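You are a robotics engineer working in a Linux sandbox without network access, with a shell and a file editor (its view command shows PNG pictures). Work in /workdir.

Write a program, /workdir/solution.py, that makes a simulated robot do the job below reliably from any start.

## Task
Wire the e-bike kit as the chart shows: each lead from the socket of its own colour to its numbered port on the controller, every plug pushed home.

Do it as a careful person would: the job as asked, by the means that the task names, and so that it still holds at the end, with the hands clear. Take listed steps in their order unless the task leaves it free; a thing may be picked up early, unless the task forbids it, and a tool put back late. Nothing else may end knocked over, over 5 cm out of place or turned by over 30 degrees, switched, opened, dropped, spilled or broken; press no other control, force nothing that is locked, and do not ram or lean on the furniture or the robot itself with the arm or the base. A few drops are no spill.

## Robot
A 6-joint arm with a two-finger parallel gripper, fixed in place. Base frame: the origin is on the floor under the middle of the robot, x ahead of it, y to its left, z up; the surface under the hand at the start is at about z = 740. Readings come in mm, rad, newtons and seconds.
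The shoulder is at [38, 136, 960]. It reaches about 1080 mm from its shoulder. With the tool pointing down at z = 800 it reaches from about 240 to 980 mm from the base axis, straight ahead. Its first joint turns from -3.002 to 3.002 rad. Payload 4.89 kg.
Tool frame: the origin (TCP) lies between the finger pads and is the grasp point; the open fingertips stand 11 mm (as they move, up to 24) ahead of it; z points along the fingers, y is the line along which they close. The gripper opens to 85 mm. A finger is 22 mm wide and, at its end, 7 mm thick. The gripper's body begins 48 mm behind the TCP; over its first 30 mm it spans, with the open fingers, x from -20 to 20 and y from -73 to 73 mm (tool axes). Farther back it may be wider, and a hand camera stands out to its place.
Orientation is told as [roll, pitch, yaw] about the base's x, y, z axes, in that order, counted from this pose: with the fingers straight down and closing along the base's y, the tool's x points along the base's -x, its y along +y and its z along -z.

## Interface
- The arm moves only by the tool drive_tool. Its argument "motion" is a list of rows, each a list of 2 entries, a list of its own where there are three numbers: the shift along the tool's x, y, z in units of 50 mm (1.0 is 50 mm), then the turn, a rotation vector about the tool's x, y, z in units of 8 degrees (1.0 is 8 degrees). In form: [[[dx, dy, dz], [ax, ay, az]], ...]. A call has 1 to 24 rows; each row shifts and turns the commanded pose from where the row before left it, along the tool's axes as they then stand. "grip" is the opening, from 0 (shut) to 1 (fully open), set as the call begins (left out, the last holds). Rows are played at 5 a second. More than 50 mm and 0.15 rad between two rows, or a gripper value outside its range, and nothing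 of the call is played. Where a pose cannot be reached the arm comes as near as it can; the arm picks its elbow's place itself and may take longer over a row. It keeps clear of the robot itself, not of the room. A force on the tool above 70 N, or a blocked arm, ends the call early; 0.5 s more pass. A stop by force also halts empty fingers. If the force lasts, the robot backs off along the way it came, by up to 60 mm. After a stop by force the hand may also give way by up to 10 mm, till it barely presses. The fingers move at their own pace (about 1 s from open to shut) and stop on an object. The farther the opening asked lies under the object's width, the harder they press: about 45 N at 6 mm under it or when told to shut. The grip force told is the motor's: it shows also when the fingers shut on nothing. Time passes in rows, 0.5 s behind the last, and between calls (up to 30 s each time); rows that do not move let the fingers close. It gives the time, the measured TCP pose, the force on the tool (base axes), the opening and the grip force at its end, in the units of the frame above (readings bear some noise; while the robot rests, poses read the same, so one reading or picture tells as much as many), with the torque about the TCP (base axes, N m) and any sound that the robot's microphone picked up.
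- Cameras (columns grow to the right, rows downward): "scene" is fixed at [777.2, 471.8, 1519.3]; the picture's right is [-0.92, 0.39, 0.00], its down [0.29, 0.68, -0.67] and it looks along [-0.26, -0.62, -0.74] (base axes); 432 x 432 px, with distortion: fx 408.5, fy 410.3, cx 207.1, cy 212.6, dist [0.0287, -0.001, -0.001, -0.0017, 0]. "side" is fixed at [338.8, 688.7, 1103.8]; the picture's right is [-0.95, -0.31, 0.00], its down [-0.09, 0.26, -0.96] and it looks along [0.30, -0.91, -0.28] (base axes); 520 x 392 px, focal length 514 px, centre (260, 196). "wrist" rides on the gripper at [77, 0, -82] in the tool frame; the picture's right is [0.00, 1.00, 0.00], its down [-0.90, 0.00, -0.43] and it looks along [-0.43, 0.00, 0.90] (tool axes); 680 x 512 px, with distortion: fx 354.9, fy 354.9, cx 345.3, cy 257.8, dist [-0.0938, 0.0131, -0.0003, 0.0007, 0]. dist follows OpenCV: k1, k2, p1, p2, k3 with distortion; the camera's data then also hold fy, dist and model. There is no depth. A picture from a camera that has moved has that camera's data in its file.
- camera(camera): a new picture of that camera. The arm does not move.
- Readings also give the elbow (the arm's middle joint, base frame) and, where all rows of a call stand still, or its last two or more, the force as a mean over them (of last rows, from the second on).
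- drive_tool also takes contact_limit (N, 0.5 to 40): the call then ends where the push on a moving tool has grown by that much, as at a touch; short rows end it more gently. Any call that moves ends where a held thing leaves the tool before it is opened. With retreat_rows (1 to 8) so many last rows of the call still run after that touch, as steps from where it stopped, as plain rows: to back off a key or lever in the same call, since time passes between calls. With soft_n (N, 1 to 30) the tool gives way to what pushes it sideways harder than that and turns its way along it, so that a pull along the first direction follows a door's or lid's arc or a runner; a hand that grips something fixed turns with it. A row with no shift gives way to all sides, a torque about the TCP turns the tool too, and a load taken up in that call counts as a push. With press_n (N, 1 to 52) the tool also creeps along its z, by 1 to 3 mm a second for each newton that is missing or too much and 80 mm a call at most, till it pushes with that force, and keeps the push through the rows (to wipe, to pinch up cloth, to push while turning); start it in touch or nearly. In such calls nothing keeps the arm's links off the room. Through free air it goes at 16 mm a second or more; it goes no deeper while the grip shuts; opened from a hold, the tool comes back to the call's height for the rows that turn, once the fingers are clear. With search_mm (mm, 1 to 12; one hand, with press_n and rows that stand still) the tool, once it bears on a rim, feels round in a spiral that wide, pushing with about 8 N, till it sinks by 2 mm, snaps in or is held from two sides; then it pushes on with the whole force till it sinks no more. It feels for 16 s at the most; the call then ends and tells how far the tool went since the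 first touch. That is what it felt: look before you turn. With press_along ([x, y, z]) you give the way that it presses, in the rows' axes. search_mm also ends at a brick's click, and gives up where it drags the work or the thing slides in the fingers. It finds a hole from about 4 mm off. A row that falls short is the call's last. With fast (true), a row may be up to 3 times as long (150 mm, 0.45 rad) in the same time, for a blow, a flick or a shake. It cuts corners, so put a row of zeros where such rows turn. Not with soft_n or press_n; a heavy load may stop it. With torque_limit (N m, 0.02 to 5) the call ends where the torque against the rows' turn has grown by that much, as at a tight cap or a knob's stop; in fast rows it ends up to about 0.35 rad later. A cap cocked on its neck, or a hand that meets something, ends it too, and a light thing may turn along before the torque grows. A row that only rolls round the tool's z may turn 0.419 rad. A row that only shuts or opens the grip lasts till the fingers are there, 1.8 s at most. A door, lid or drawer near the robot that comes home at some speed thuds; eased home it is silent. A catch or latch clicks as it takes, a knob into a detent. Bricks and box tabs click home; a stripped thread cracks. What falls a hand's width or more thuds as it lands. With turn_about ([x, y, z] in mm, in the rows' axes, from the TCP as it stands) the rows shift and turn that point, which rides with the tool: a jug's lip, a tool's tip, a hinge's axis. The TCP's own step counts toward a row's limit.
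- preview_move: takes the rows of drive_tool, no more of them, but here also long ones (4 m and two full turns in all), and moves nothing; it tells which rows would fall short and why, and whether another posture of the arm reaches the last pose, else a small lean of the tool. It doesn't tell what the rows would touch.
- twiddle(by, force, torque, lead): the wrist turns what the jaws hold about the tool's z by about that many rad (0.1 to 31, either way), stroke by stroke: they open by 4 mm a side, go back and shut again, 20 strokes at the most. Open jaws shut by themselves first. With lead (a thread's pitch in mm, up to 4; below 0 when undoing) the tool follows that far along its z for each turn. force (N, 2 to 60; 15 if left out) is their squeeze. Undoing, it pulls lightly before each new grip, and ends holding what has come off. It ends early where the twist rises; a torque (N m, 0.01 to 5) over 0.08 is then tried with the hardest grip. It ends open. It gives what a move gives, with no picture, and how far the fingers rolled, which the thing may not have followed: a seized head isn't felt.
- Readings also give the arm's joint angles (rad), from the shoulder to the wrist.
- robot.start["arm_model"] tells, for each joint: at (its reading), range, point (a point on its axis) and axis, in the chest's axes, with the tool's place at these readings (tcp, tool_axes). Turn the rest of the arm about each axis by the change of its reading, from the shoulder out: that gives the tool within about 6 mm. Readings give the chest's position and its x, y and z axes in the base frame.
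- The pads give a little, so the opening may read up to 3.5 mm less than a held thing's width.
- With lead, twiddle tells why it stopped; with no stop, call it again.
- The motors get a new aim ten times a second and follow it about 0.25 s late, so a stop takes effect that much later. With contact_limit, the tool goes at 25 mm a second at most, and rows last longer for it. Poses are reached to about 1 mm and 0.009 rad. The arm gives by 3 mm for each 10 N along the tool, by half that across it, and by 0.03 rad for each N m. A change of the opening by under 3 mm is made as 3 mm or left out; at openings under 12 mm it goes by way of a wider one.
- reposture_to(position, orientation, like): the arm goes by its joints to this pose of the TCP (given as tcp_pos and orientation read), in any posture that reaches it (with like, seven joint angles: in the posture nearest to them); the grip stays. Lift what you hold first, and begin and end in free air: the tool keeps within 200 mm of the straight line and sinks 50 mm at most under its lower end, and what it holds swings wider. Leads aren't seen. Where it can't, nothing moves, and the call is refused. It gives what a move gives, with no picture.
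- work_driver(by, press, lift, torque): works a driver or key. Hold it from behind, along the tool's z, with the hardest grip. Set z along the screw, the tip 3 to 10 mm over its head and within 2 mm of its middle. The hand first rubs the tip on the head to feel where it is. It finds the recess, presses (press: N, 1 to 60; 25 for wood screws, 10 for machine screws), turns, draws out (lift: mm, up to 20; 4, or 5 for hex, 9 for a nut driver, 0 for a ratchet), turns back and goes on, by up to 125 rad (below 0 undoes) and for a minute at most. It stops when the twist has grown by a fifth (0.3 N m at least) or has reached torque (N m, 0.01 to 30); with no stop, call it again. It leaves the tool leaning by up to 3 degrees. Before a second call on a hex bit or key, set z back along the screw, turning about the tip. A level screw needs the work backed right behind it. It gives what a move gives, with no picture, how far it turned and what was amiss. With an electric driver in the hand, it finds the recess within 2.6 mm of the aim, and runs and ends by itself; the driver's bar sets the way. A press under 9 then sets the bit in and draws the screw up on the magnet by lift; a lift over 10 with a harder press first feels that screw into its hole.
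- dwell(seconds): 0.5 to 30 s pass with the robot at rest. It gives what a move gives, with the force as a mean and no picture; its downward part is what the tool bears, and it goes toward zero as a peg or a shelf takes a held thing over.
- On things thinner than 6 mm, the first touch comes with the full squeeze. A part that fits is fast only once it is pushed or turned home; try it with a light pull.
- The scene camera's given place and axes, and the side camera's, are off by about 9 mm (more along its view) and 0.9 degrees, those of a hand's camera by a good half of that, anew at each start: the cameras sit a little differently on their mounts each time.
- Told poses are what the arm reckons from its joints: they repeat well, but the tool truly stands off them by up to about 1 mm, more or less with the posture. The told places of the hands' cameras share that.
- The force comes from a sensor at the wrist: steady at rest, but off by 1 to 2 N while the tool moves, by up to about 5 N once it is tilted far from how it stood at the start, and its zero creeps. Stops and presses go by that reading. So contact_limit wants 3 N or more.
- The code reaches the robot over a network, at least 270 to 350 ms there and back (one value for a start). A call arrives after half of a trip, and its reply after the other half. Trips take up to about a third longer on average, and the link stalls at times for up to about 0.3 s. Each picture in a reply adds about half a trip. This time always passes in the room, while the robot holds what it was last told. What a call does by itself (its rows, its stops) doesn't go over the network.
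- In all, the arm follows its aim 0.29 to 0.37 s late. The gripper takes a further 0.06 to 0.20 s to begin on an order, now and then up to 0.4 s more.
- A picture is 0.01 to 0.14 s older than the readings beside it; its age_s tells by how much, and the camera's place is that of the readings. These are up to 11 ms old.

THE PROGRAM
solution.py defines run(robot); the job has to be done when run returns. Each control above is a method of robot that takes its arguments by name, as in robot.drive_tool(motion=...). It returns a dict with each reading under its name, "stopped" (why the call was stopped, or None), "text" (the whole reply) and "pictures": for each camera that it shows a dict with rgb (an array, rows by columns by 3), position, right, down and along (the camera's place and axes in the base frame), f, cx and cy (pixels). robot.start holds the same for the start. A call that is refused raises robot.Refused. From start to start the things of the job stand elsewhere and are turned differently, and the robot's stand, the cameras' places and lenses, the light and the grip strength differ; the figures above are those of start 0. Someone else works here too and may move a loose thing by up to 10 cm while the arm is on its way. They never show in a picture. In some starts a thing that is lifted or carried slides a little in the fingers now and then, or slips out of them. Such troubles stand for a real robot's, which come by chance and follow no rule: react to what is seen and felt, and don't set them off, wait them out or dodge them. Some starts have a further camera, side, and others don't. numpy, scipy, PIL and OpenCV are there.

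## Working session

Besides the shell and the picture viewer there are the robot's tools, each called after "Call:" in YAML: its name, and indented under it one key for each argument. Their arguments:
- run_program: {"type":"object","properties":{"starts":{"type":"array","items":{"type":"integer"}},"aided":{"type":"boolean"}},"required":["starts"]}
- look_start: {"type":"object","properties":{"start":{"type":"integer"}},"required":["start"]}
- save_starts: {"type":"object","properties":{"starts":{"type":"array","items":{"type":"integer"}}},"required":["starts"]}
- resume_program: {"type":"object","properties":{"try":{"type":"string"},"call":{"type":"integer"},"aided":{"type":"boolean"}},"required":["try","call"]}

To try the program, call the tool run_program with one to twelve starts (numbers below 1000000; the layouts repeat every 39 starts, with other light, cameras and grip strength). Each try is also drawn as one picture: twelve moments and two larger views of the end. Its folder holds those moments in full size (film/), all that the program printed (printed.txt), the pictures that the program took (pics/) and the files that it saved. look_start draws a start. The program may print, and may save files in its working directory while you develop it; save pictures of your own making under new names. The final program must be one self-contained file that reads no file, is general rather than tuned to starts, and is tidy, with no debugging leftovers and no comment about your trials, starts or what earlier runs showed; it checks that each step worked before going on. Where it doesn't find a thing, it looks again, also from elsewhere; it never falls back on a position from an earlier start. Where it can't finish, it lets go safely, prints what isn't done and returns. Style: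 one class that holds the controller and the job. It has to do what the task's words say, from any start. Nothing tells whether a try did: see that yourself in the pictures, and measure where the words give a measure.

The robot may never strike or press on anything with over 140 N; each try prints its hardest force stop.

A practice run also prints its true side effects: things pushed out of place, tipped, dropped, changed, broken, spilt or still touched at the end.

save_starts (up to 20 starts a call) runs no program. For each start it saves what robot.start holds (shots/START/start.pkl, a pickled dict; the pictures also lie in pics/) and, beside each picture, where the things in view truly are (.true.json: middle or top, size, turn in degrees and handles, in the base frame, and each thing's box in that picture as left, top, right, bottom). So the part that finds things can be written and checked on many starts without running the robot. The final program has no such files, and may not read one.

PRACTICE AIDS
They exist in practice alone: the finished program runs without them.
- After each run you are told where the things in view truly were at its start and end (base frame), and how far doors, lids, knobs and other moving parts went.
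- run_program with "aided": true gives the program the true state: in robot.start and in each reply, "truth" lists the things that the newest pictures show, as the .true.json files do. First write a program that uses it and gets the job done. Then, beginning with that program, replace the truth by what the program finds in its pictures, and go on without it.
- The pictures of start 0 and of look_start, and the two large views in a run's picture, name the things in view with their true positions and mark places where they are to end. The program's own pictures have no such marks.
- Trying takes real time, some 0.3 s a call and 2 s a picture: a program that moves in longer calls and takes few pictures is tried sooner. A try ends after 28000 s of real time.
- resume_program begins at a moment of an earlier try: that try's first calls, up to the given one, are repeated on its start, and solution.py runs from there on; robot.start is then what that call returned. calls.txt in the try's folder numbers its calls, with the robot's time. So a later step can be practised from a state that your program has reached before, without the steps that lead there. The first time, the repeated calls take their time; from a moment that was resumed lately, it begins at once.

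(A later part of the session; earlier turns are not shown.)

```bash
cd /workdir; cut -c1-900 runs/007_start0/printed.txt | sed 's/  */ /g'
```

```text
{'stopped': None, 'text': "would fall short: row 3 (row 3: the arm would meet the robot's body; short by 53.0 mm and 0.122 rad; another posture of the arm reaches the last pose)", 'would fall short': "row 3 (row 3: the arm would meet the robot's body; short by 53.0 mm and 0.122 rad; another posture of the arm reaches the last pose)", 'pictures': {}}
{'stopped': None, 'text': "would fall short: row 6, 7 (row 6: the arm would meet the robot's body; short by 33.0 mm and 0.244 rad; no clear posture reaches the last pose from here; it does with the tool turned by [0.157, 0.0, 0.209] rad about the base axes)", 'would fall short': "row 6, 7 (row 6: the arm would meet the robot's body; short by 33.0 mm and 0.244 rad; no clear posture reaches the last pose from here; it does with the tool turned by [0.157, 0.0, 0.209] rad about the base axes)", 'pictures': {}}
{'stopped': None, 'text': 'would fall short: row 6, 7, 8 (row 6: joint 3 at its end (1 is at the shoulder); short by 46.0 mm and 0.105 rad; no clear posture reaches the last pose from here)', 'would fall short': 'row 6, 7, 8 (row 6: joint 3 at its end (1 is at the shoulder); short by 46.0 mm and 0.105 rad; no clear posture reaches the last pose from here)', 'pictures': {}}
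{'stopped': None, 'text': 'would fall short: row 6, 7 (row 6: joint 6 at its end (1 is at the shoulder); short by 8.0 mm and 0.052 rad; another posture of the arm reaches the last pose)', 'would fall short': 'row 6, 7 (row 6: joint 6 at its end (1 is at the shoulder); short by 8.0 mm and 0.052 rad; another posture of the arm reaches the last pose)', 'pictures': {}}
go [447.4 -30.1 758.5] err [-0.3 0.3 4.4] [-0. 0. 0.] t 10.2 F [-0.8, 0.3, -0.4] op 21.7 0.1 stopped in row 5: the force on the tool changed by as much as was asked; the commanded pose now lies on the row's line, as far along as the tool got None 1.3
go [447.1 -29.8 762.9] err [0.1 0. 0.1] [0. 0. 0.] t 12.6 F [-0.3, 0.3, 0.0] op 11.8 45.4 None None 2.0
[ 8.6 0. 43. ]
pic wrist 0 2.4
over tip [-0.1 -1.1 9.1] F [1.43, -0.64, -0.36] [0.04, 0.14, 0.15] ([537.0, -119.0, 819.0], -89.0, 2) 11.8 20.9 []
(0, 0) tip [-0.3 -0.8 -0.3] F [-2.41, 0.26, 17.95] [0.31, 0.32, 0.21] ([537.0, -119.0, 810.0], -89.0, 2) 11.8 24.4 []
(2, 0) tip [ 2.8 -0.2 -0.4] F [0.54, 1.07, 16.91] [0.44, 0.12, 0.16] ([540.0, -118.0, 810.0], -90.0, 2) 11.8 29.1 []
(-2, 0) tip [-0.3 1.3 -4.2] F [4.79, 3.41, 6.65] [0.38, -0.01, 0.09] ([537.0, -116.0, 806.0], -90.0, 1) 11.8 33.8 []
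(0, 2) tip [-0.3 1.9 -3.9] F [-1.14, -1.5, 6.33] [0.09, 0.12, 0.11] ([537.0, -116.0, 806.0], -90.0, 1) 11.8 38.4 []
(0, -2) tip [ 0.1 -2.4 -0.8] F [-2.34, -0.42, 17.33] [0.34, 0.29, 0.2] ([538.0, -120.0, 810.0], -90.0, 0) 11.8 43.1 []
(3, 0) tip [ 2.9 1.1 -0.8] F [-1.49, 1.84, 17.62] [0.45, 0.16, 0.18] ([540.0, -117.0, 810.0], -90.0, 0) 11.8 47.8 []
(-3, 0) tip [-0.6 1.6 -3.3] F [5.18, 2.7, 8.57] [0.3, -0.12, 0.01] ([537.0, -116.0, 807.0], -90.0, 1) 11.8 52.6 []
(0, 3) tip [-0.6 2.6 -3.9] F [-1.5, -1.67, 7.54] [0.09, 0.24, 0.18] ([537.0, -115.0, 807.0], -90.0, 2) 11.0 57.3 []
(0, -3) tip [ 0.2 -1.8 -0.7] F [-0.97, 1.55, 14.79] [0.36, 0.2, 0.17] ([537.0, -120.0, 810.0], -90.0, 2) 11.0 62.0 []
(4, 0) tip [ 3.9 1.8 -0.7] F [-0.77, 1.51, 14.62] [0.4, 0.21, 0.18] ([541.0, -116.0, 810.0], -90.0, 2) 11.0 66.7 []
(-4, 0) tip [-4.1 1.4 -1. ] F [-1.95, -0.41, 15.14] [0.26, 0.23, 0.16] ([533.0, -116.0, 810.0], -90.0, 2) 11.0 71.5 []
(0, 4) tip [ 0.2 5.9 -0.5] F [-0.86, 1.64, 14.65] [0.36, 0.22, 0.19] ([538.0, -112.0, 810.0], -90.0, 2) 11.0 76.2 []
(0, -4) tip [-0.1 -1.5 -0.7] F [-0.91, 1.35, 14.55] [0.41, 0.23, 0.18] ([537.0, -120.0, 810.0], -90.0, 2) 11.0 80.8 []
pic wrist 1 2.2
search tip [-1.2 4.9 -5.5] F [1.08, -1.39, 6.74] [0.11, 0.2, 0.18] ([536.0, -114.0, 805.0], -89.0, 6) 11.8 94.7 ['the tool went since the first touch: [-4.1, -1.6, -5.1]', 'stopped in row 5: it sank and bears again, or is held from two sides; the commanded pose is now the measured one']
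pic wrist 2 1.9
up tip [-0.9 5.5 19.4] F [1.24, -0.45, -0.72] [0.08, 0.15, 0.15] ([536.0, -113.0, 830.0], -89.0, 6) 11.8 98.4 []
tilt6 tip [-0.2 -0.4 -2. ] F [-0.41, 1.1, 11.78] [0.26, 0.15, 0.12] ([537.0, -116.0, 809.0], -89.0, 13) 11.8 102.1 []
 push tip [ 0.2 1.5 -6.8] F [-2.75, 8.04, 31.56] [0.68, 0.26, 0.15] ([538.0, -114.0, 808.0], -89.0, 19) 11.8 104.7 []
 pull tip [-0. -0.2 -6.1] F [1.12, -0.35, -0.53] [0.04, 0.13, 0.11] ([537.0, -115.0, 809.0], -89.0, 21) 11.8 106.9 []
 pull tip [-0.1 -0.4 -2.8] F [1.05, -0.54, -0.43] [0.11, 0.13, 0.1] ([537.0, -115.0, 812.0], -89.0, 21) 11.8 108.5 []
 pull tip [-0.3 -0.5 0.2] F [0.99, -0.31, -0.9] [0.06, 0.11, 0.09] ([537.0, -115.0, 815.0], -89.0, 21) 11.8 110.0 []
 pull tip [-0.1 -0.4 8.5] F [1.22, -0.4, -0.9] [0.06, 0.13, 0.1] ([537.0, -115.0, 824.0], -89.0, 21) 11.0 112.0 []
tilt-6 tip [-0.3 -0.3 -5.6] F [1.46, -0.74, -0.12] [0.09, 0.13, 0.17] ([537.0, -121.0, 809.0], -89.0, 9) 11.0 115.8 []
 push tip [ 0.1 -0.2 -6.6] F [-3.18, 2.36, 32.68] [0.73, 0.25, 0.22] ([537.0, -121.0, 809.0], -89.0, 8) 11.8 118.4 []
 pull tip [-0.3 -0.4 -5.7] F [1.55, -0.78, -0.68] [0.11, 0.15, 0.19] ([537.0, -121.0, 810.0], -89.0, 9) 11.8 120.5 []
 pull tip [ 0. -0.3 -2.6] F [1.51, -0.7, -0.6] [0.1, 0.13, 0.16] ([537.0, -121.0, 813.0], -89.0, 9) 11.8 122.1 []
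 pull tip [ 0. -0.2 0.4] F [1.48, -0.5, -1.07] [0.16, 0.11, 0.14] ([537.0, -121.0, 816.0], -89.0, 9) 11.8 123.6 []
 pull tip [-0.3 -0. 8.7] F [1.31, -0.82, -1.28] [0.2, 0.14, 0.15] ([537.0, -121.0, 824.0], -89.0, 9) 11.8 125.6 []
tilt12 tip [ 0.2 -0.5 -5.7] F [1.19, -0.19, -0.12] [0.02, 0.11, 0.06] ([538.0, -112.0, 810.0], -89.0, 27) 11.0 129.5 []
 push tip [-0.1 1.3 -9.1] F [-3.02, 6.66, 25.61] [0.48, 0.22, 0.1] ([537.0, -110.0, 807.0], -89.0, 32) 11.8 132.1 []
 pull tip [-0.5 0.1 -5.5] F [0.97, -0.17, -0.53] [0.07, 0.12, 0.07] ([537.0, -111.0, 810.0], -89.0, 33) 11.8 134.2 []
 pull tip [-0.7 -0.1 -2.5] F [0.96, -0.2, -0.84] [0.03, 0.15, 0.07] ([537.0, -111.0, 813.0], -89.0, 33) 11.8 135.8 []
 pull tip [-0.5 -0.1 0.5] F [1.17, -0.04, -0.75] [0.02, 0.15, 0.09] ([537.0, -111.0, 816.0], -89.0, 33) 11.8 137.3 []
 pull tip [ 0.2 -0.3 8.7] F [1.06, -0.14, -0.83] [0.05, 0.16, 0.07] ([538.0, -111.0, 824.0], -89.0, 33) 11.8 139.3 []
tilt-12 tip [-0. -0.3 -4.7] F [1.88, -0.74, -0.61] [0.04, 0.13, 0.23] ([538.0, -124.0, 811.0], -89.0, 9) 11.0 143.4 []
 push tip [ 0.2 -0.4 -6.8] F [2.4, 2.35, 32.86] [0.78, 0.21, 0.31] ([537.0, -124.0, 809.0], -90.0, 8) 11.8 146.0 []
 pull tip [-0.3 -0.6 -5.5] F [1.8, -0.83, -0.8] [0.15, 0.16, 0.21] ([537.0, -124.0, 810.0], -89.0, 9) 11.8 148.2 []
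 pull tip [-0.1 -0.7 -2.6] F [1.82, -0.85, -0.71] [0.17, 0.15, 0.21] ([537.0, -124.0, 813.0], -89.0, 9) 11.8 149.7 []
 pull tip [-0.7 -0.1 0.5] F [1.84, -0.73, -1.14] [0.2, 0.18, 0.25] ([537.0, -123.0, 816.0], -89.0, 9) 11.8 151.3 []
 pull tip [-0.4 0.2 8.4] F [1.58, -0.76, -1.1] [0.16, 0.15, 0.22] ([537.0, -123.0, 824.0], -89.0, 9) 11.8 153.3 []
tilt20 tip [-0.5 0.3 -4.8] F [1.12, 0.0, 0.11] [0.02, 0.13, 0.06] ([537.0, -106.0, 810.0], -89.0, 41) 11.8 157.7 []
 push tip [ -0.2 0.9 -10.2] F [-2.25, 3.79, 18.18] [0.13, 0.2, 0.08] ([537.0, -106.0, 804.0], -89.0, 42) 11.0 160.3 []
 pull tip [-0.6 0.2 -5.3] F [0.86, 0.11, -0.72] [0.01, 0.11, 0.04] ([537.0, -106.0, 809.0], -89.0, 43) 11.0 162.4 []
 pull tip [-0.6 0.3 -2.4] F [1.02, -0.11, -0.99] [0.06, 0.12, 0.03] ([537.0, -106.0, 812.0], -89.0, 43) 11.0 164.0 []
 pull tip [-0.7 0.2 0.7] F [1.26, -0.03, -0.73] [-0.01, 0.19, 0.07] ([537.0, -106.0, 815.0], -89.0, 43) 11.0 165.6 []
 pull tip [-0.7 0.2 8.8] F [0.85, 0.03, -0.69] [0.0, 0.07, 0.03] ([537.0, -106.0, 823.0], -89.0, 43) 11.0 167.5 []
 push tip [ 0. 0.5 -9.1] F [-1.92, 2.73, 24.89] [0.48, 0.24, 0.18] ([537.0, -117.0, 808.0], -89.0, 23) 11.8 172.6 []
side1 tip [-0.4 0.3 -8.8] F [0.17, -2.09, 3.15] [0.11, 0.22, 0.18] ([537.0, -117.0, 808.0], -89.0, 24) 11.8 175.3 []
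side2 tip [-0.5 1.6 -8.8] F [1.88, -2.52, 2.56] [0.12, 0.19, 0.16] ([537.0, -115.0, 808.0], -89.0, 24) 11.8 176.9 []
side3 tip [-0.4 3.2 -8.7] F [1.94, -2.51, 2.61] [0.1, 0.2, 0.17] ([537.0, -114.0, 808.0], -89.0, 24) 11.8 178.5 []
side5 tip [-0.6 4.7 -8.8] F [1.87, -2.48, 2.69] [0.08, 0.15, 0.14] ([537.0, -112.0, 808.0], -89.0, 24) 11.8 180.0 []
pic wrist 3 1.6
 
```

```bash
cd /workdir; python3 -c "
import cv2,glob,numpy as np
fs=sorted(glob.glob('runs/007_start0/pics/*wrist.png'))[1:]+['runs/004_start0/pics/022_wrist.png','runs/004_start0/pics/043_wrist.png']
m=np.hstack([cv2.imread(f)[255:425,310:395] for f in fs])
cv2.imwrite('dev/m.png',cv2.resize(m,None,fx=4,fy=4,interpolation=cv2.INTER_CUBIC))"
```

```text
(no output)
```

View /workdir/dev/m.png

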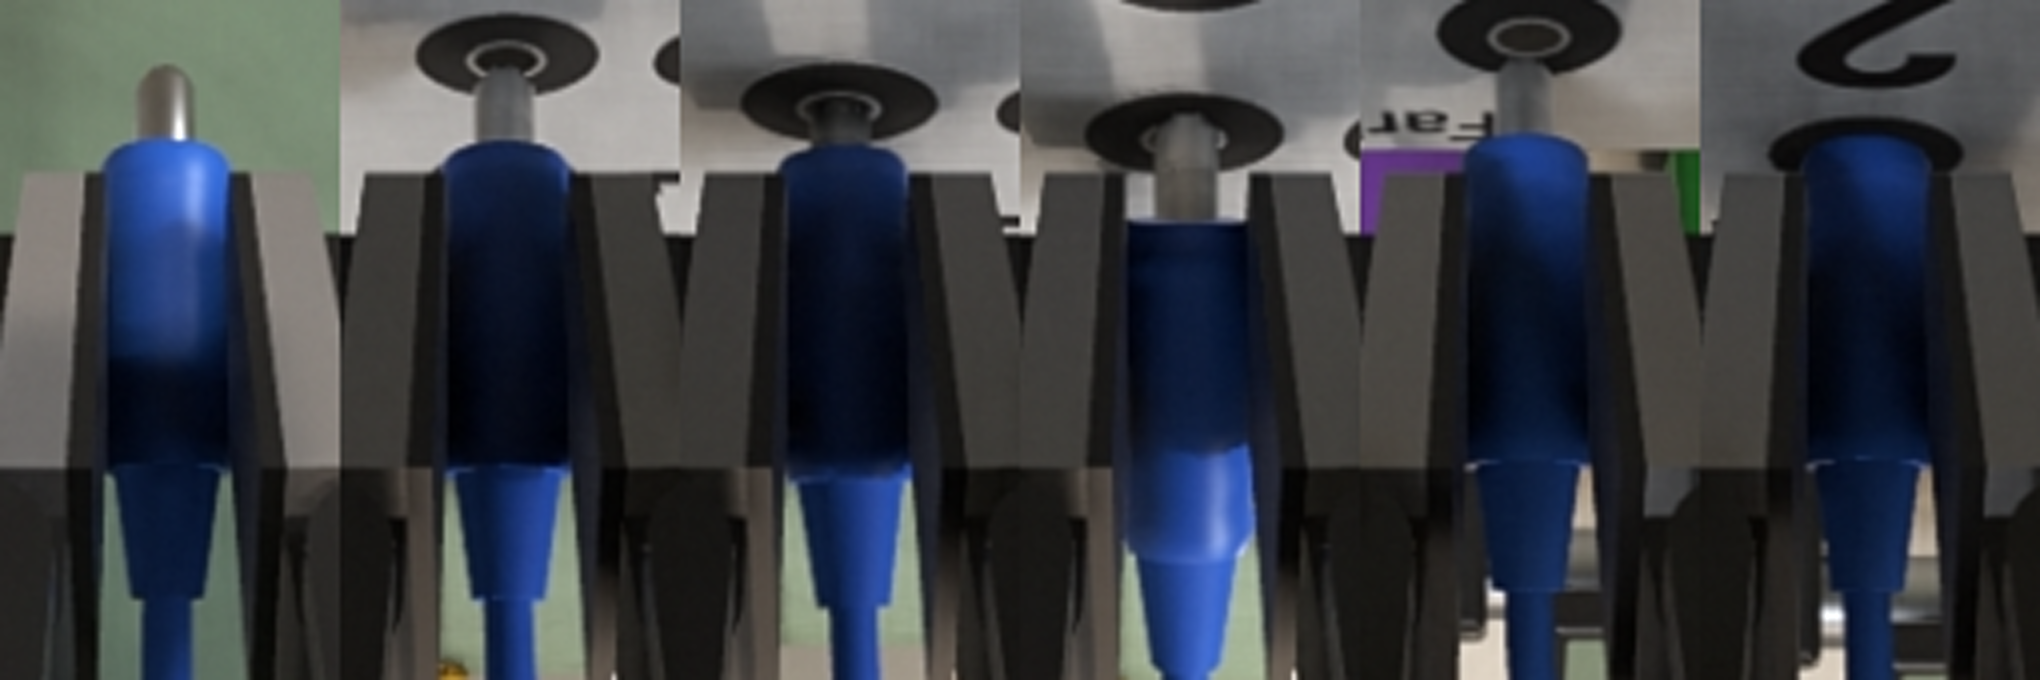

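```bash
cd /workdir; cat > dev/rod.py <<'E'
import numpy as np, mujoco, cv2
from scipy.spatial.transform import Rotation as Rot, Slerp
R0=np.diag([-1.,1,-1])
def Rz(a): return Rot.from_euler('z',a,degrees=True).as_matrix()
def Ry(a): return Rot.from_euler('y',a,degrees=True).as_matrix()
def nodes(N=14,side=1):
    s=np.linspace(0,1,N+1)*(2*118+np.pi*20); P=[]
    for t in s:
        if t<118: P.append((-22-t,0))
        elif t<118+np.pi*20: a=(t-118)/20; P.append((-140-20*np.sin(a),20-20*np.cos(a)))
        else: P.append((-140+t-118-np.pi*20,40))
    P=np.array(P); return np.c_[P[:,0],side*P[:,1],0*s]/1000
def v(a): return ' '.join(f'{x:.6g}' for x in a)
def plug(mp,o): return f'<geom type="capsule" fromto="{v(o+[-.011,0,0])} {v(o+[.0105,0,0])}" size=".0055" mass="{mp}"/><geom type="capsule" fromto="{v(o+[.012,0,0])} {v(o+[.022,0,0])}" size=".002" mass="1e-4"/>'
class Sim:
    # plug frame: x = pin direction, z = camera side; side=+1: partner on the left
    def __init__(s,k=.003,mp=.006,side=1,mu=.7,N=14,board=True,extra=''):
        P=nodes(N,side); x=''
        for i in range(N):
            x+=f'<body name="c{i}" pos="{v(P[i]-(P[i-1] if i else 0))}"><joint type="ball" stiffness="{k}" damping="{k*.06}" armature="2e-7"/><geom type="capsule" fromto="0 0 0 {v(P[i+1]-P[i])}" size=".002" mass="{.006/N}"/>'
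        x+=f'<body name="B" pos="{v(P[N]-P[N-1]+[.022,0,0])}"><joint type="ball" pos="-.022 0 0" stiffness="{k}" damping="{k*.06}" armature="2e-7"/>{plug(mp,np.zeros(3))}</body>'+'</body>'*N
        B='<geom type="box" pos=".104 0 .006" size=".15 .19 .006"/><geom type="box" pos="-.004 0 .029" size=".032 .123 .017"/>'+''.join(f'<geom type="box" pos=".105 {.052*i} .023" size=".014 .014 .011"/>' for i in range(-3,4))
        s.m=mujoco.MjModel.from_xml_string(f'''<mujoco><option timestep=".001" integrator="implicitfast" viscosity=".01" cone="elliptic"/><default><geom friction="{mu}" solref=".005 1"/></default><worldbody><geom type="plane" size="2 2 .1"/>{B if board else ''}{extra}
<body name="mA" mocap="true"/><body name="mB" mocap="true"/><body name="A"><freejoint/>{plug(mp,np.zeros(3))}{x}</body></worldbody>
<equality><weld body1="mA" body2="A" relpose="0 0 0 1 0 0 0" solref=".004 1" solimp=".99 .999 .001"/><weld body1="mB" body2="B" relpose="0 0 0 1 0 0 0" active="false" solref=".004 1" solimp=".99 .999 .001"/></equality></mujoco>''')
        s.d=mujoco.MjData(s.m); s.N=N; s.cur=[None,None]; s.off=[np.eye(3),np.eye(3)]
    def set(s,i,c):
        s.d.mocap_pos[i]=c[:3]/1000; s.d.mocap_quat[i]=Rot.from_matrix(Rz(c[3])@Ry(c[4])@s.off[i]).as_quat(scalar_first=True); s.cur[i]=c
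    def place(s,c):
        s.set(0,np.array(c,float)); s.d.qpos[:3]=s.d.mocap_pos[0]; s.d.qpos[3:7]=s.d.mocap_quat[0]; mujoco.mj_step(s.m,s.d,200)
    def go(s,i,c,wait=0,sp=150):  # x y z heading pitch(down)
        c=np.array(c,float);c0=s.cur[i]; T=max(np.linalg.norm((c-c0)[:3])/sp,np.abs(c-c0)[3:].max()/60,.05); n=int(T*200)
        for j in range(1,n+1): s.set(i,c0+(c-c0)*j/n); mujoco.mj_step(s.m,s.d,5)
        if wait: mujoco.mj_step(s.m,s.d,int(wait*1000))
    def free(s):
        b=s.d.body('B'); d=b.xmat.reshape(3,3)[:,0]
        return np.r_[b.xpos*1000,np.degrees(np.arctan2(d[1],d[0])),np.degrees(np.arcsin(-d[2]))]
    def grab(s):
        c=s.free(); s.off[1]=(Rz(c[3])@Ry(c[4])).T@s.d.body('B').xmat.reshape(3,3); s.set(1,c); s.d.eq_active[1]=1; return c
    def pts(s):
        a,b=s.d.body('A'),s.d.body('B'); da,db=a.xmat.reshape(3,3)[:,0],b.xmat.reshape(3,3)[:,0]
        return np.array([a.xpos+.024*da]+[s.d.body(f'c{i}').xpos for i in range(s.N)]+[b.xpos-.022*db,b.xpos+.024*db])*1000
def draw(Ps,txt=''):
    im=np.full((400,330,3),255,np.uint8); sc=.5
    T=lambda p:(int(165-p[1]*sc),int(110-p[0]*sc)); F=lambda p:(int(165-p[1]*sc),int(395-p[2]*sc))
    cv2.rectangle(im,T((-46,-190)),T((254,190)),(180,180,180)); cv2.rectangle(im,T((-36,-123)),T((28,123)),(120,120,120)); cv2.rectangle(im,F((0,-123,0)),F((0,123,46)),(120,120,120))
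    for i in range(-3,4): cv2.circle(im,T((0,32*i)),2,(0,0,0)); cv2.circle(im,T((105,52*i)),2,(0,0,0))
    for P,c in zip(Ps,[(0,160,0),(255,0,0),(0,0,255),(0,200,220),(160,0,160),(0,120,255),(90,90,90)]):
        for f in (T,F):
            for i in range(len(P)-1): cv2.line(im,f(P[i]),f(P[i+1]),c,4 if i in(0,len(P)-2) else 1,16)
    cv2.putText(im,txt,(2,12),0,.42,(0,0,0)); im[-1]=im[:,-1]=0; return im
def sheet(L,c,f='dev/m.png'):
    while len(L)%c: L.append(L[0]*0)
    cv2.imwrite(f,np.vstack([np.hstack(L[i:i+c]) for i in range(0,len(L),c)]))
E
cat > dev/rod1.py <<'E'
import sys,time; sys.path.insert(0,'dev')
from rod import *
np.set_printoptions(precision=0,suppress=True,linewidth=200)
print('target A lead(12,70,-122) plug(-7,66,-282) p81 | B lead(0,53,-62) plug(-24,47,-219) p81 | drag lead(7,73,-39) plug(-64,106,-161) p49 | lead(-11,87,-95) plug(-69,211,-132) h110')
for k in (.002,.004,.007):
  for mp in (.003,.006,.012):
    t=time.time();s=Sim(k,mp,-1,board=False); s.place([0,0,6,-90,0]);o=[]
    def rep():
        c=s.cur[0][:3]; f=s.free(); f[:3]-=c; o.extend([s.pts()[1:-1].mean(0)-c,f,'|'])
    s.go(0,[0,0,340,-90,0],3);rep()
    s.go(0,[0,0,340,-90,90],3);rep()
    s.go(0,[0,-200,180,-90,90]);s.go(0,[0,-400,180,-90,90],1);rep()
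    s.go(0,[0,-536,138,-90,0],1);rep()
    print(k,mp,*o,round(time.time()-t,1))
E
python3 dev/rod1.py
```

```text
target A lead(12,70,-122) plug(-7,66,-282) p81 | B lead(0,53,-62) plug(-24,47,-219) p81 | drag lead(7,73,-39) plug(-64,106,-161) p49 | lead(-11,87,-95) plug(-69,211,-132) h110
0.002 0.003 [   1.   40. -140.] [ -14.   38. -305. -154.   87.] | [  -9.   37. -102.] [ -19.   35. -266. -142.   89.] | [ 15.  73. -76.] [  -2.  190. -172.   97.   12.] | [  4. 116. -92.] [  -4.  260. -133.   91.   -0.] | 2.8
0.002 0.006 [  -3.   32. -143.] [ -17.   24. -310. -133.   85.] | [  -2.   32. -109.] [  -9.   35. -276.  133.   89.] | [ 11.  83. -77.] [   2.  205. -173.   92.    8.] | [  5. 129. -87.] [   0.  279. -133.   90.   -0.] | 2.5
0.002 0.012 [  -1.   29. -145.] [  -9.   23. -314. -125.   87.] | [  -0.   20. -116.] [  -5.   18. -285. -106.   89.] | [  8.  95. -76.] [   2.  221. -174.   91.    6.] | [  5. 140. -81.] [   2.  294. -133.   89.    0.] | 2.8
0.004 0.003 [   6.   55. -131.] [ -16.   59. -291. -179.   85.] | [-52.  25. -75.] [ -45.   15. -231.  -40.   85.] | [-60.  39. -53.] [ -38.  124. -166.   76.   32.] | [-32. 125. -70.] [ -32.  253. -133.   93.    0.] | 2.5
0.004 0.006 [   1.   44. -137.] [ -17.   39. -300. -144.   85.] | [-31.  39. -90.] [ -36.   33. -251.  -90.   88.] | [  9.  87. -63.] [ -19.  197. -170.  101.   23.] | [  3. 122. -87.] [ -16.  266. -133.   95.    0.] | 2.4
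0.004 0.012 [  -3.   31. -141.] [ -18.   18. -307. -124.   83.] | [  -8.   38. -103.] [ -15.   40. -269.  147.   89.] | [ 11.  91. -66.] [  -3.  209. -171.   94.   18.] | [  7. 135. -81.] [  -2.  285. -133.   91.    0.] | 2.3
0.007 0.003 [   6.   69. -118.] [ -28.   62. -269. -152.   77.] | [-72.   4. -39.] [ -56.    2. -180.   -4.   78.] | [-73.  21. -25.] [ -51.   45. -158.   39.   68.] | [ 24.  68. -90.] [ -15.  176. -133.  106.   -0.] | 2.3
0.007 0.006 [   7.   64. -127.] [ -14.   71. -285.  167.   85.] | [-65.  13. -62.] [ -58.    9. -214.  -16.   85.] | [-58.  69. -30.] [ -49.  131. -161.   78.   52.] | [  7. 117. -85.] [ -23.  255. -132.   99.    1.] | 2.2
0.007 0.012 [  -0.   41. -136.] [ -21.   29. -298. -130.   83.] | [-42.  37. -84.] [ -47.   34. -244. -115.   90.] | [  9.  92. -51.] [ -23.  192. -167.  104.   31.] | [  5. 128. -82.] [ -19.  271. -133.   97.    0.] | 2.3
```

```bash
cd /workdir; python3 - <<'E'
s=open('dev/rod.py').read()
s=s.replace("board=True,extra=''):\n","""board=True,extra='',kt=1,fl=0):
        def J(t,pos='0 0 0'):
            t=t/np.linalg.norm(t); n=np.cross([0,0,1],t)
            return ''.join(f'<joint type="hinge" pos="{pos}" axis="{v(a)}" stiffness="{kk}" damping="{kk*.06}" armature="2e-7" frictionloss="{fl*k}" solimpfriction=".999 .9999 .001"/>' for a,kk in [([0,0,1],k),(n,k)]+([(t,k*kt)] if kt else []))
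""")
s=s.replace('''<joint type="ball" stiffness="{k}" damping="{k*.06}" armature="2e-7"/>''','{J(P[i+1]-P[i])}').replace('''<joint type="ball" pos="-.022 0 0" stiffness="{k}" damping="{k*.06}" armature="2e-7"/>''','{J(np.array([1.,0,0]),"-.022 0 0")}')
open('dev/rod.py','w').write(s)
s=open('dev/rod1.py').read()
s=s.replace("for k in (.002,.004,.007):\n  for mp in (.003,.006,.012):","for k,mp in ((.005,.002),(.007,.004),(.01,.008)):\n  for kt,fl in ((3,0),(0,0),(1,.05),(0,.05)):").replace("board=False","board=False,kt=kt,fl=fl").replace("print(k,mp,","print(k,mp,kt,fl,")
open('dev/rod1.py','w').write(s)
E
python3 dev/rod1.py
```

```text
target A lead(12,70,-122) plug(-7,66,-282) p81 | B lead(0,53,-62) plug(-24,47,-219) p81 | drag lead(7,73,-39) plug(-64,106,-161) p49 | lead(-11,87,-95) plug(-69,211,-132) h110
0.005 0.002 3 0 [   4.   61. -125.] [ -33.   70. -278.  178.   78.] | [-67.  -0. -54.] [ -48.    1. -200.    2.   79.] | [-69.  10. -37.] [ -39.   60. -161.   58.   51.] | [-34.  81. -67.] [ -33.  178. -129.  102.   18.] | 2.7
0.005 0.002 0 0 [   4.   60. -126.] [ -33.   75. -279.  169.   77.] | [-66.   0. -54.] [ -47.    0. -199.    0.   78.] | [-69.   4. -37.] [ -39.   51. -161.   58.   51.] | [-33.  80. -66.] [ -33.  176. -129.  104.   20.] | 1.6
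0.005 0.002 1 0.05 [   2.   64. -122.] [ -29.   50. -274. -138.   76.] | [ -1.  66. -60.] [ -27.   56. -206. -130.   78.] | [ -8.  94. -29.] [ -38.  153. -160.  105.   53.] | [  8. 105. -90.] [ -30.  235. -133.  102.    0.] | 4.4
0.005 0.002 0 0.05 [   5.   60. -125.] [ -34.   71. -278. -177.   76.] | [ -2.  63. -68.] [ -42.   78. -216. -175.   77.] | [ -7.  89. -44.] [ -58.  169. -163.  111.   42.] | [  6. 107. -86.] [ -51.  227. -133.  113.    0.] | 3.0
0.007 0.004 3 0 [   6.   66. -124.] [ -26.   79. -278.  168.   80.] | [-71.  -0. -48.] [ -58.   -0. -194.    0.   81.] | [-74.  23. -28.] [ -55.   63. -159.   59.   61.] | [ 19.  79. -91.] [ -19.  194. -133.  103.    0.] | 2.3
0.007 0.004 0 0 [   5.   65. -124.] [ -28.   85. -278.  158.   79.] | [-71.  -0. -48.] [ -59.   -0. -194.   -0.   82.] | [-75.  15. -28.] [ -58.   53. -159.   61.   61.] | [ 23.  77. -90.] [ -23.  186. -133.  110.    0.] | 1.3
0.007 0.004 1 0.05 [   4.   68. -121.] [ -22.   58. -274. -138.   80.] | [ -3.  70. -54.] [ -22.   62. -200. -120.   81.] | [-16.  92. -21.] [ -26.  134. -158.   92.   68.] | [ 17. 114. -83.] [ -14.  248. -132.   97.    5.] | 4.0
0.007 0.004 0 0.05 [   7.   61. -125.] [ -25.   74. -279. -179.   79.] | [ -3.  66. -63.] [ -38.   78. -213. -169.   80.] | [-44.  84. -24.] [ -67.  133. -159.   93.   60.] | [  7. 115. -82.] [ -52.  236. -132.  113.    1.] | 2.4
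0.01 0.008 3 0 [   6.   68. -124.] [ -23.   85. -280.  154.   81.] | [-72.  -0. -50.] [ -66.   -0. -198.   -0.   84.] | [-68.  50. -23.] [ -62.   88. -158.   68.   66.] | [ 17.  99. -86.] [ -36.  216. -132.  113.    1.] | 2.2
0.01 0.008 0 0 [   5.   66. -125.] [ -25.   88. -280.  150.   81.] | [-72.  -0. -49.] [ -68.    0. -197.    0.   85.] | [-72.  47. -24.] [ -70.   88. -159.   74.   62.] | [ 15. 104. -83.] [ -45.  217. -132.  117.    2.] | 1.3
0.01 0.008 1 0.05 [   6.   67. -122.] [ -15.   63. -278. -144.   83.] | [ -3.  71. -55.] [ -18.   67. -203. -120.   84.] | [-16.  92. -20.] [ -25.  135. -157.   91.   69.] | [ 22. 125. -70.] [ -15.  255. -130.   99.   13.] | 4.3
0.01 0.008 0 0.05 [   8.   60. -126.] [ -17.   72. -283.  179.   83.] | [ -2.  65. -64.] [ -30.   78. -216. -168.   83.] | [-36.  89. -25.] [ -69.  142. -159.  106.   60.] | [  3. 126. -75.] [ -57.  249. -131.  114.    7.] | 2.4
```

```bash
cd /workdir; cat > dev/rod2.py <<'E'
import sys,time; sys.path.insert(0,'dev')
from rod import *
from multiprocessing import Pool
np.set_printoptions(precision=0,suppress=True,linewidth=200)
SY=[104,0,156,-104,52,-156,-52]
def job(a):
    kt,side,h1,tr=a; A=[];Bs={h:[] for h in (45,0,-45)};fs=[]
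    for i in (0,1,2,3,6):
        py=96-32*i; u=np.array([np.cos(np.radians(tr)),np.sin(np.radians(tr))]); P=np.array([0,py])
        s=Sim(.009,.007,side,kt=kt,fl=.05); s.place([*(P+330*u),6,h1,0]); s.go(0,[*(P+330*u),330,h1,0],.5)
        s.go(0,[*(P+150*u),80,h1,0]); s.go(0,[0,py,85,h1,90]); s.go(0,[0,py,61,h1,90],.5); A.append(s.pts())
        c=s.grab(); fs.append(c-[0,py,0,0,0]); import copy; d0=copy.copy(s.d)
        if c[3]<-60: c[3]+=360
        for h in Bs:
            s.d=copy.copy(d0); s.cur[1]=c
            s.go(1,c+[0,0,100,0,0]); s.go(1,[40,(SY[i]+c[1])/2,190,h,0]); s.go(1,[105,SY[i],100,h,90]); s.go(1,[105,SY[i],49,h,90],1); Bs[h].append(s.pts())
    print(a,*fs)
    return [draw(A,str(a))]+[draw(Bs[h],f'h2={h}') for h in Bs]
jobs=[(kt,side,h1,tr) for side,h1,tr in [(1,-90,135),(1,-60,150),(-1,-90,135),(-1,-60,150)] for kt in (1,0)]
with Pool(2) as p: L=sum(p.map(job,jobs),[])
sheet([cv2.resize(i,None,fx=.75,fy=.75,interpolation=cv2.INTER_AREA) for i in L],8)
E
time python3 dev/rod2.py
```

```text
real	2m28.673s
user	4m54.168s
sys	0m0.134s
```

View /workdir/dev/m.png

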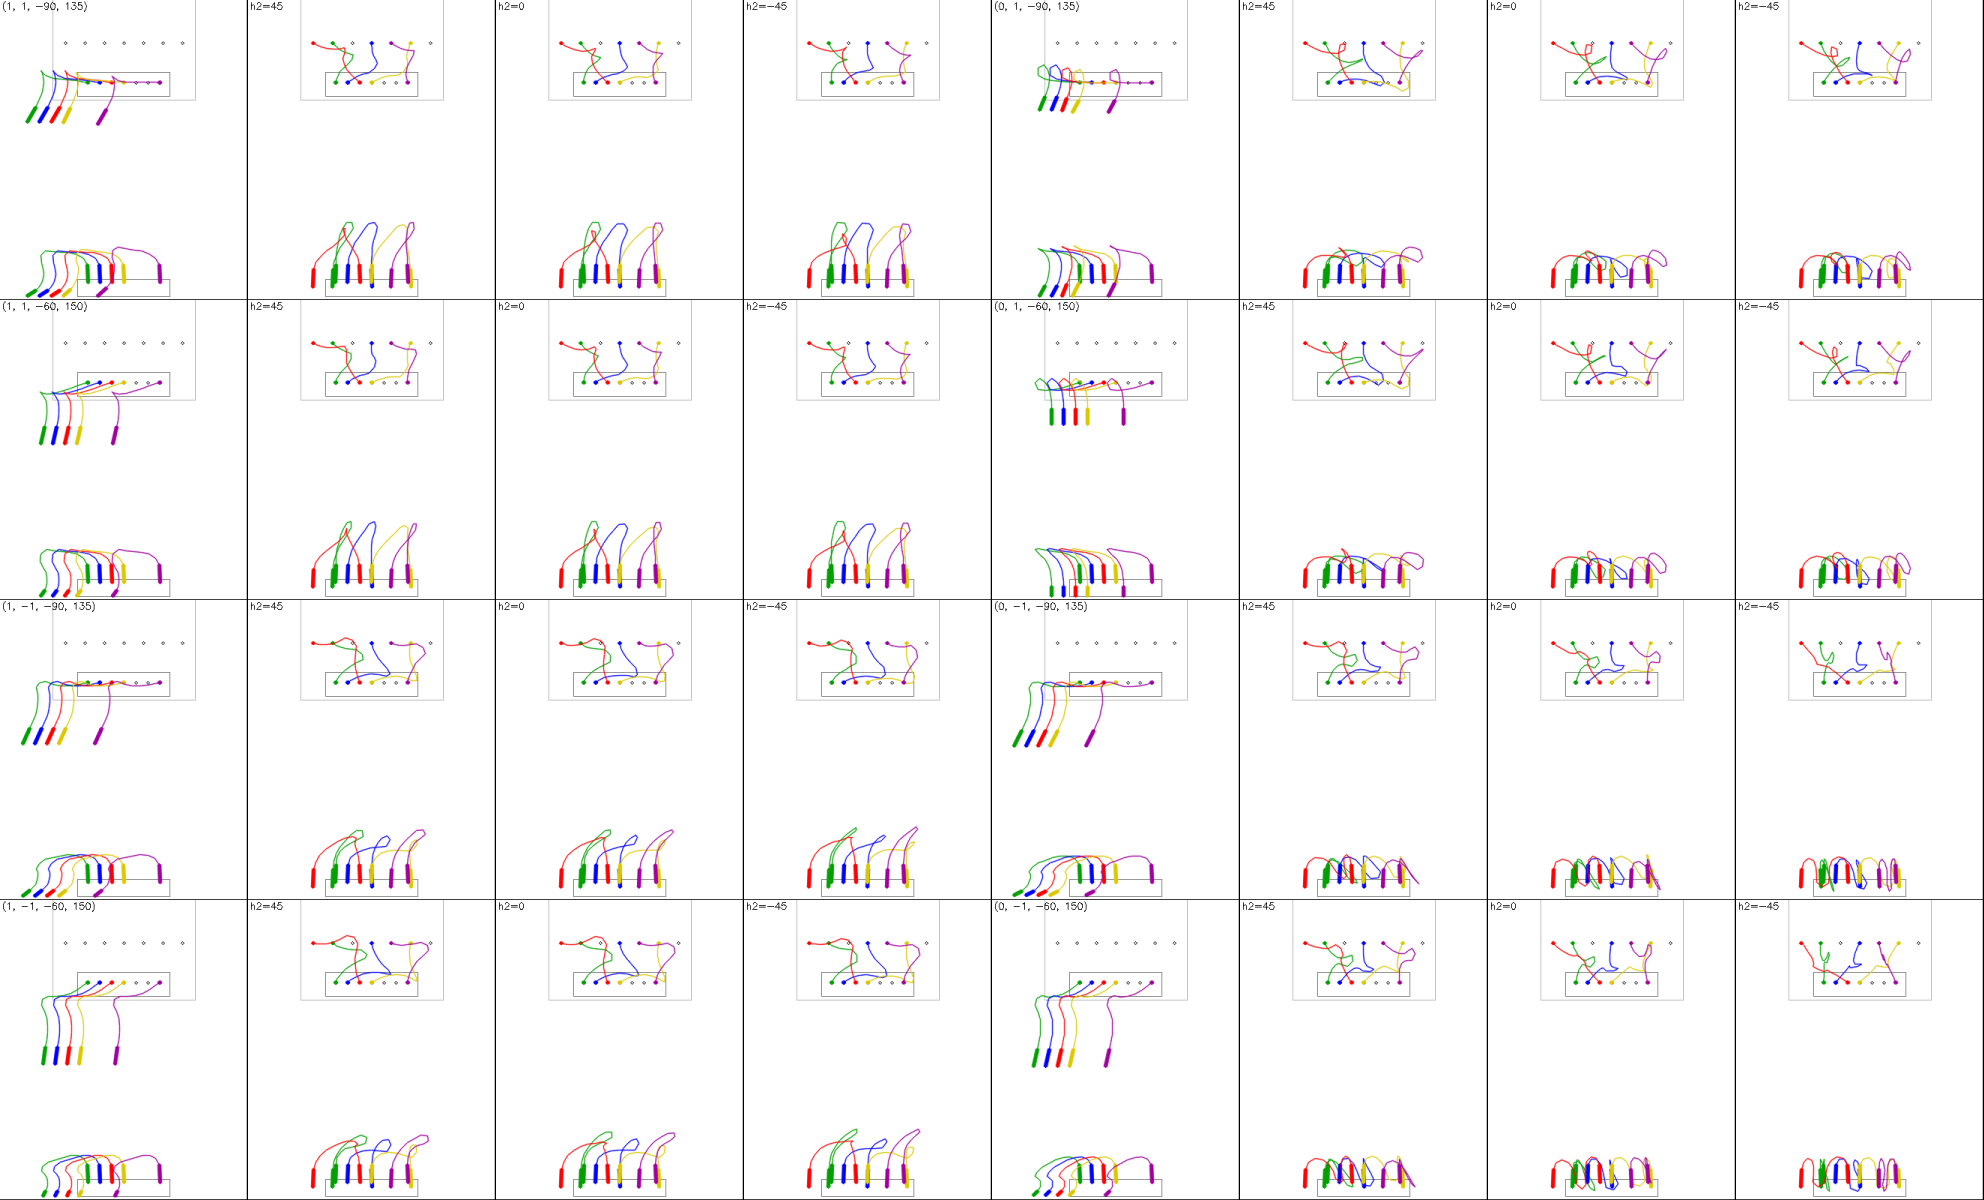

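```bash
cd /workdir; mkdir -p src; cat > src/a_geo.py <<'E'
import itertools
from types import SimpleNamespace

import cv2
import numpy as np
from scipy import ndimage
from scipy.optimize import least_squares
from scipy.spatial.transform import Rotation

# The kit, in mm. Its frame lies on the table under the middle port: x towards the sockets, z up.
PORTS = np.array([[0.0, 96.0 - 32.0 * i, 46.0] for i in range(7)])
SOCKETS = np.array([[105.0, 156.0 - 52.0 * i, 34.0] for i in range(7)])
HOLES = np.vstack([PORTS, SOCKETS])
UP = np.array([0.0, 0.0, 1.0])
HAND_DOWN = np.diag([-1.0, 1.0, -1.0])


# ---------------------------------------------------------------- geometry

def turn(axis, degrees):
    return Rotation.from_euler(axis, degrees, degrees=True).as_matrix()


def unit(v):
    return v / np.maximum(np.linalg.norm(v, axis=-1, keepdims=True), 1e-9)


def wrap(degrees):
    return (degrees + 180.0) % 360.0 - 180.0


def direction(heading, pitch=0.0):
    """Unit vector of a heading about z and a pitch below the level, in degrees."""
    h, p = np.radians(heading), np.radians(pitch)
    return np.array([np.cos(h) * np.cos(p), np.sin(h) * np.cos(p), -np.sin(p)])


def hand_axes(heading, tilt):
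    """Tool axes with the camera's side towards `heading` and the fingers swung that way by `tilt`."""
    return turn("z", heading + 180.0) @ turn("y", tilt) @ HAND_DOWN


def placed(frame, points):
    """Points of a frame (x, y, z, yaw) in the axes that the frame is given in."""
    return np.asarray(points, float) @ turn("z", frame[3]).T + frame[:3]


def level_grid(low, high, z, step=1.0):
    x, y = np.meshgrid(np.arange(low[0], high[0], step), np.arange(low[1], high[1], step), indexing="ij")
    return np.stack([x, y, np.full_like(x, z)], axis=-1)


# ---------------------------------------------------------------- pictures

def make_view(picture, mount, frame=np.zeros(4)):
    """A picture with its camera, corrected by `mount` (shift, turn) and expressed in `frame`."""
    u, _, vt = np.linalg.svd(np.array([picture["right"], picture["down"], picture["along"]]).T)
    axes, back = u @ vt, turn("z", -frame[3])
    return SimpleNamespace(
        rgb=picture["rgb"],
        eye=back @ (np.array(picture["position"]) + axes @ mount[:3] - frame[:3]),
        axes=back @ axes @ Rotation.from_rotvec(mount[3:]).as_matrix(),
        focal=np.array([picture["f"], picture.get("fy", picture["f"])]),
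        centre=np.array([picture["cx"], picture["cy"]]),
        dist=np.array(picture.get("dist", np.zeros(5)), float))


def project(view, points):
    q = (points - view.eye) @ view.axes
    depth = np.maximum(q[..., 2], 1.0)
    x, y = np.clip(q[..., 0] / depth, -3, 3), np.clip(q[..., 1] / depth, -3, 3)
    k1, k2, p1, p2, k3 = view.dist
    r2 = np.minimum(x * x + y * y, 2.5)
    gain = 1 + r2 * (k1 + r2 * (k2 + r2 * k3))
    u = x * gain + 2 * p1 * x * y + p2 * (r2 + 2 * x * x)
    v = y * gain + 2 * p2 * x * y + p1 * (r2 + 2 * y * y)
    return np.stack([u, v], axis=-1) * view.focal + view.centre


def sample(view, image, points):
    """The image's values where a 2-D array of points shows in the view; zero outside of it."""
    return cv2.remap(np.asarray(image, np.float32), project(view, points).astype(np.float32), None, cv2.INTER_LINEAR)


def peaks(score, floor, size):
    cells = np.argwhere((score == ndimage.maximum_filter(score, size)) & (score > floor))
    return cells[np.argsort(-score[tuple(cells.T)])]


# ---------------------------------------------------------------- the board

def dark_spots(view, grid, dark, light):
    """How much darker than all around it a ring of radii `dark` is, at each point of a 1 mm grid."""
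    level = np.log(sample(view, view.rgb.max(axis=2), grid) + 8.0)
    x, y = np.mgrid[-15:16, -15:16]
    radius, sector = np.hypot(x, y), (np.degrees(np.arctan2(y, x)) % 360) // 60

    def mean(mask):
        return cv2.filter2D(level, -1, (mask / mask.sum()).astype(np.float32))

    around = [mean((radius >= light[0]) & (radius <= light[1]) & (sector == k)) for k in range(6)]
    return np.clip(np.min(around, axis=0) - mean((radius >= dark[0]) & (radius <= dark[1])), 0, 0.6)


def find_board(view, low, high, table_z, yaws):
    """The frame (x, y, z, yaw) at which the pattern of holes fits the picture best, or None."""
    ports = dark_spots(view, level_grid(low, high, table_z + PORTS[0, 2]), (4.5, 8), (10.5, 13))
    sockets = dark_spots(view, level_grid(low, high, table_z + SOCKETS[0, 2]), (0, 2.5), (6, 10))
    seeds = peaks(ports, 0.25, 15)[:150]
    maps = np.array([ndimage.maximum_filter(m, 5) + 0.2 * m for m in (ports, sockets)])
    best, best_score = None, 3.5
    for yaw, port in itertools.product(yaws, PORTS if len(seeds) else []):
        offsets = (HOLES - port) @ turn("z", yaw).T
        cells = np.clip(np.round(seeds[:, None] + offsets[:, :2]).astype(int), 0, np.array(ports.shape) - 1)
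        scores = maps[np.arange(14) // 7, cells[..., 0], cells[..., 1]].sum(axis=1)
        if scores.max() > best_score:
            best_score = scores.max()
            best = np.r_[low + seeds[scores.argmax()] + offsets[3, :2], table_z, yaw]
    return best


def centre_hole(view, hole, is_port):
    """The middle of the round mark near `hole`, on that hole's level, or None if it doesn't show whole."""
    radius = 9.0 if is_port else 3.4
    angles = np.linspace(0, 2 * np.pi, 36, endpoint=False)
    spokes = np.stack([np.cos(angles), np.sin(angles), 0 * angles], axis=1)
    level = np.log(view.rgb.max(axis=2) + 20.0)
    hole = np.array(hole, float)
    for reach in (3.3, 2.5, 1.8):
        radii = np.arange(radius - reach, radius + reach, 0.05)
        profile = sample(view, level, hole + spokes[:, None] * radii[:, None])
        slope = ndimage.gaussian_filter1d(profile, 10, axis=1, order=1, mode="nearest")
        edge = radii[slope.argmax(axis=1)]
        design, weight = np.c_[spokes[:, :2], np.ones(36)], np.ones(36)
        for _ in range(6):
            circle = np.linalg.lstsq(design * weight[:, None], edge * weight, rcond=None)[0]
            miss = np.abs(design @ circle - edge)
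            weight = 1 / np.hypot(1, miss / 0.3)
        hole[:2] += circle[:2]
    whole = (miss < 0.4).mean() > 0.75 and abs(circle[2] - radius) < 0.8 and np.hypot(*circle[:2]) < 0.4
    return hole if whole and np.median(slope.max(axis=1)) > 0.004 else None


def calibrate(sightings, frame):
    """The hand camera's mounting error and the board's frame from (picture, hole numbers, pixels) sightings."""
    def misses(x):
        pixels = [(project(make_view(picture, x[:6], x[6:]), HOLES[ids]) - seen).ravel()
                  for picture, ids, seen in sightings]
        return np.concatenate(pixels + [x[:3] / 12.0, x[3:6] / 0.02])

    fit = least_squares(misses, np.r_[np.zeros(6), frame], loss="soft_l1", f_scale=0.6, x_scale="jac")
    return fit.x[:6], fit.x[6:], np.sqrt(np.mean(fit.fun ** 2))
E
cat src/a_geo.py dev/base.py > solution.py; cat >> solution.py <<'E'
import io,contextlib
def q(f,*a,**k):
    with contextlib.redirect_stdout(io.StringIO()): return f(*a,**k)
def run(robot):
    np.set_printoptions(precision=3,suppress=True,linewidth=200)
    b=B(robot)
    def look(target,dist,h,tilt,grip=1):
        R=hand_axes(h,tilt); ray=R@turn('y',-25.5+8)@UP
        p=np.array(target)-dist*ray-R@[77,0,-82]
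        q(b.go,p,R,grip=grip,still=1)
        if np.linalg.norm(b.p-b.cp)>4: print('short',p,b.p); b.cp,b.cR=b.p.copy(),b.R.copy()
        return q(b.pic)['pictures']['wrist']
    mount=np.zeros(6)
    pic=look([680,-140,760],480,180,10)
    frame=find_board(make_view(pic,mount),np.array([350,-600]),np.array([1000,350]),740,np.arange(-40,41,1.))
    S=[]
    for dist,h,tilt in [(300,180,20),(190,180,0),(260,270,20),(260,90,20),(230,40,10)]:
        pic=look(placed(frame,[45,0,40]),dist,h,tilt); v=make_view(pic,mount)
        f=find_board(v,frame[:2]-[60,220],frame[:2]+[160,220],frame[2],frame[3]+np.arange(-2,2.1,.5))
        if f is None: print('none'); continue
        H=[centre_hole(v,p,i<7) for i,p in enumerate(placed(f,HOLES))]
        ids=[i for i in range(14) if H[i] is not None]
        S.append((pic,ids,project(v,np.array([H[i] for i in ids]))))
        if len(S)>1: mount,frame,e=calibrate(S,frame)
    print([len(s[1]) for s in S],mount,frame,e)
    look(placed(frame,[220,0,40]),330,100,5)
    look(placed(frame,[70,-400,0]),400,110,15)
    look(placed(frame,[70,-330,0]),260,180,15)
    look(placed(frame,[350,-70,170]),300,180,-25)
    look(placed(frame,[220,0,40]),330,260,5)
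    look(placed(frame,[100,330,0]),400,260,15)
    look(placed(frame,[230,300,0]),260,180,0)
    look(placed(frame,[30,280,0]),220,180,15)
    pickle.dump((mount,frame,[o['pictures']['wrist'] for o in b.log]),open('log.pkl','wb'))
E
```

```text
(no output)
```

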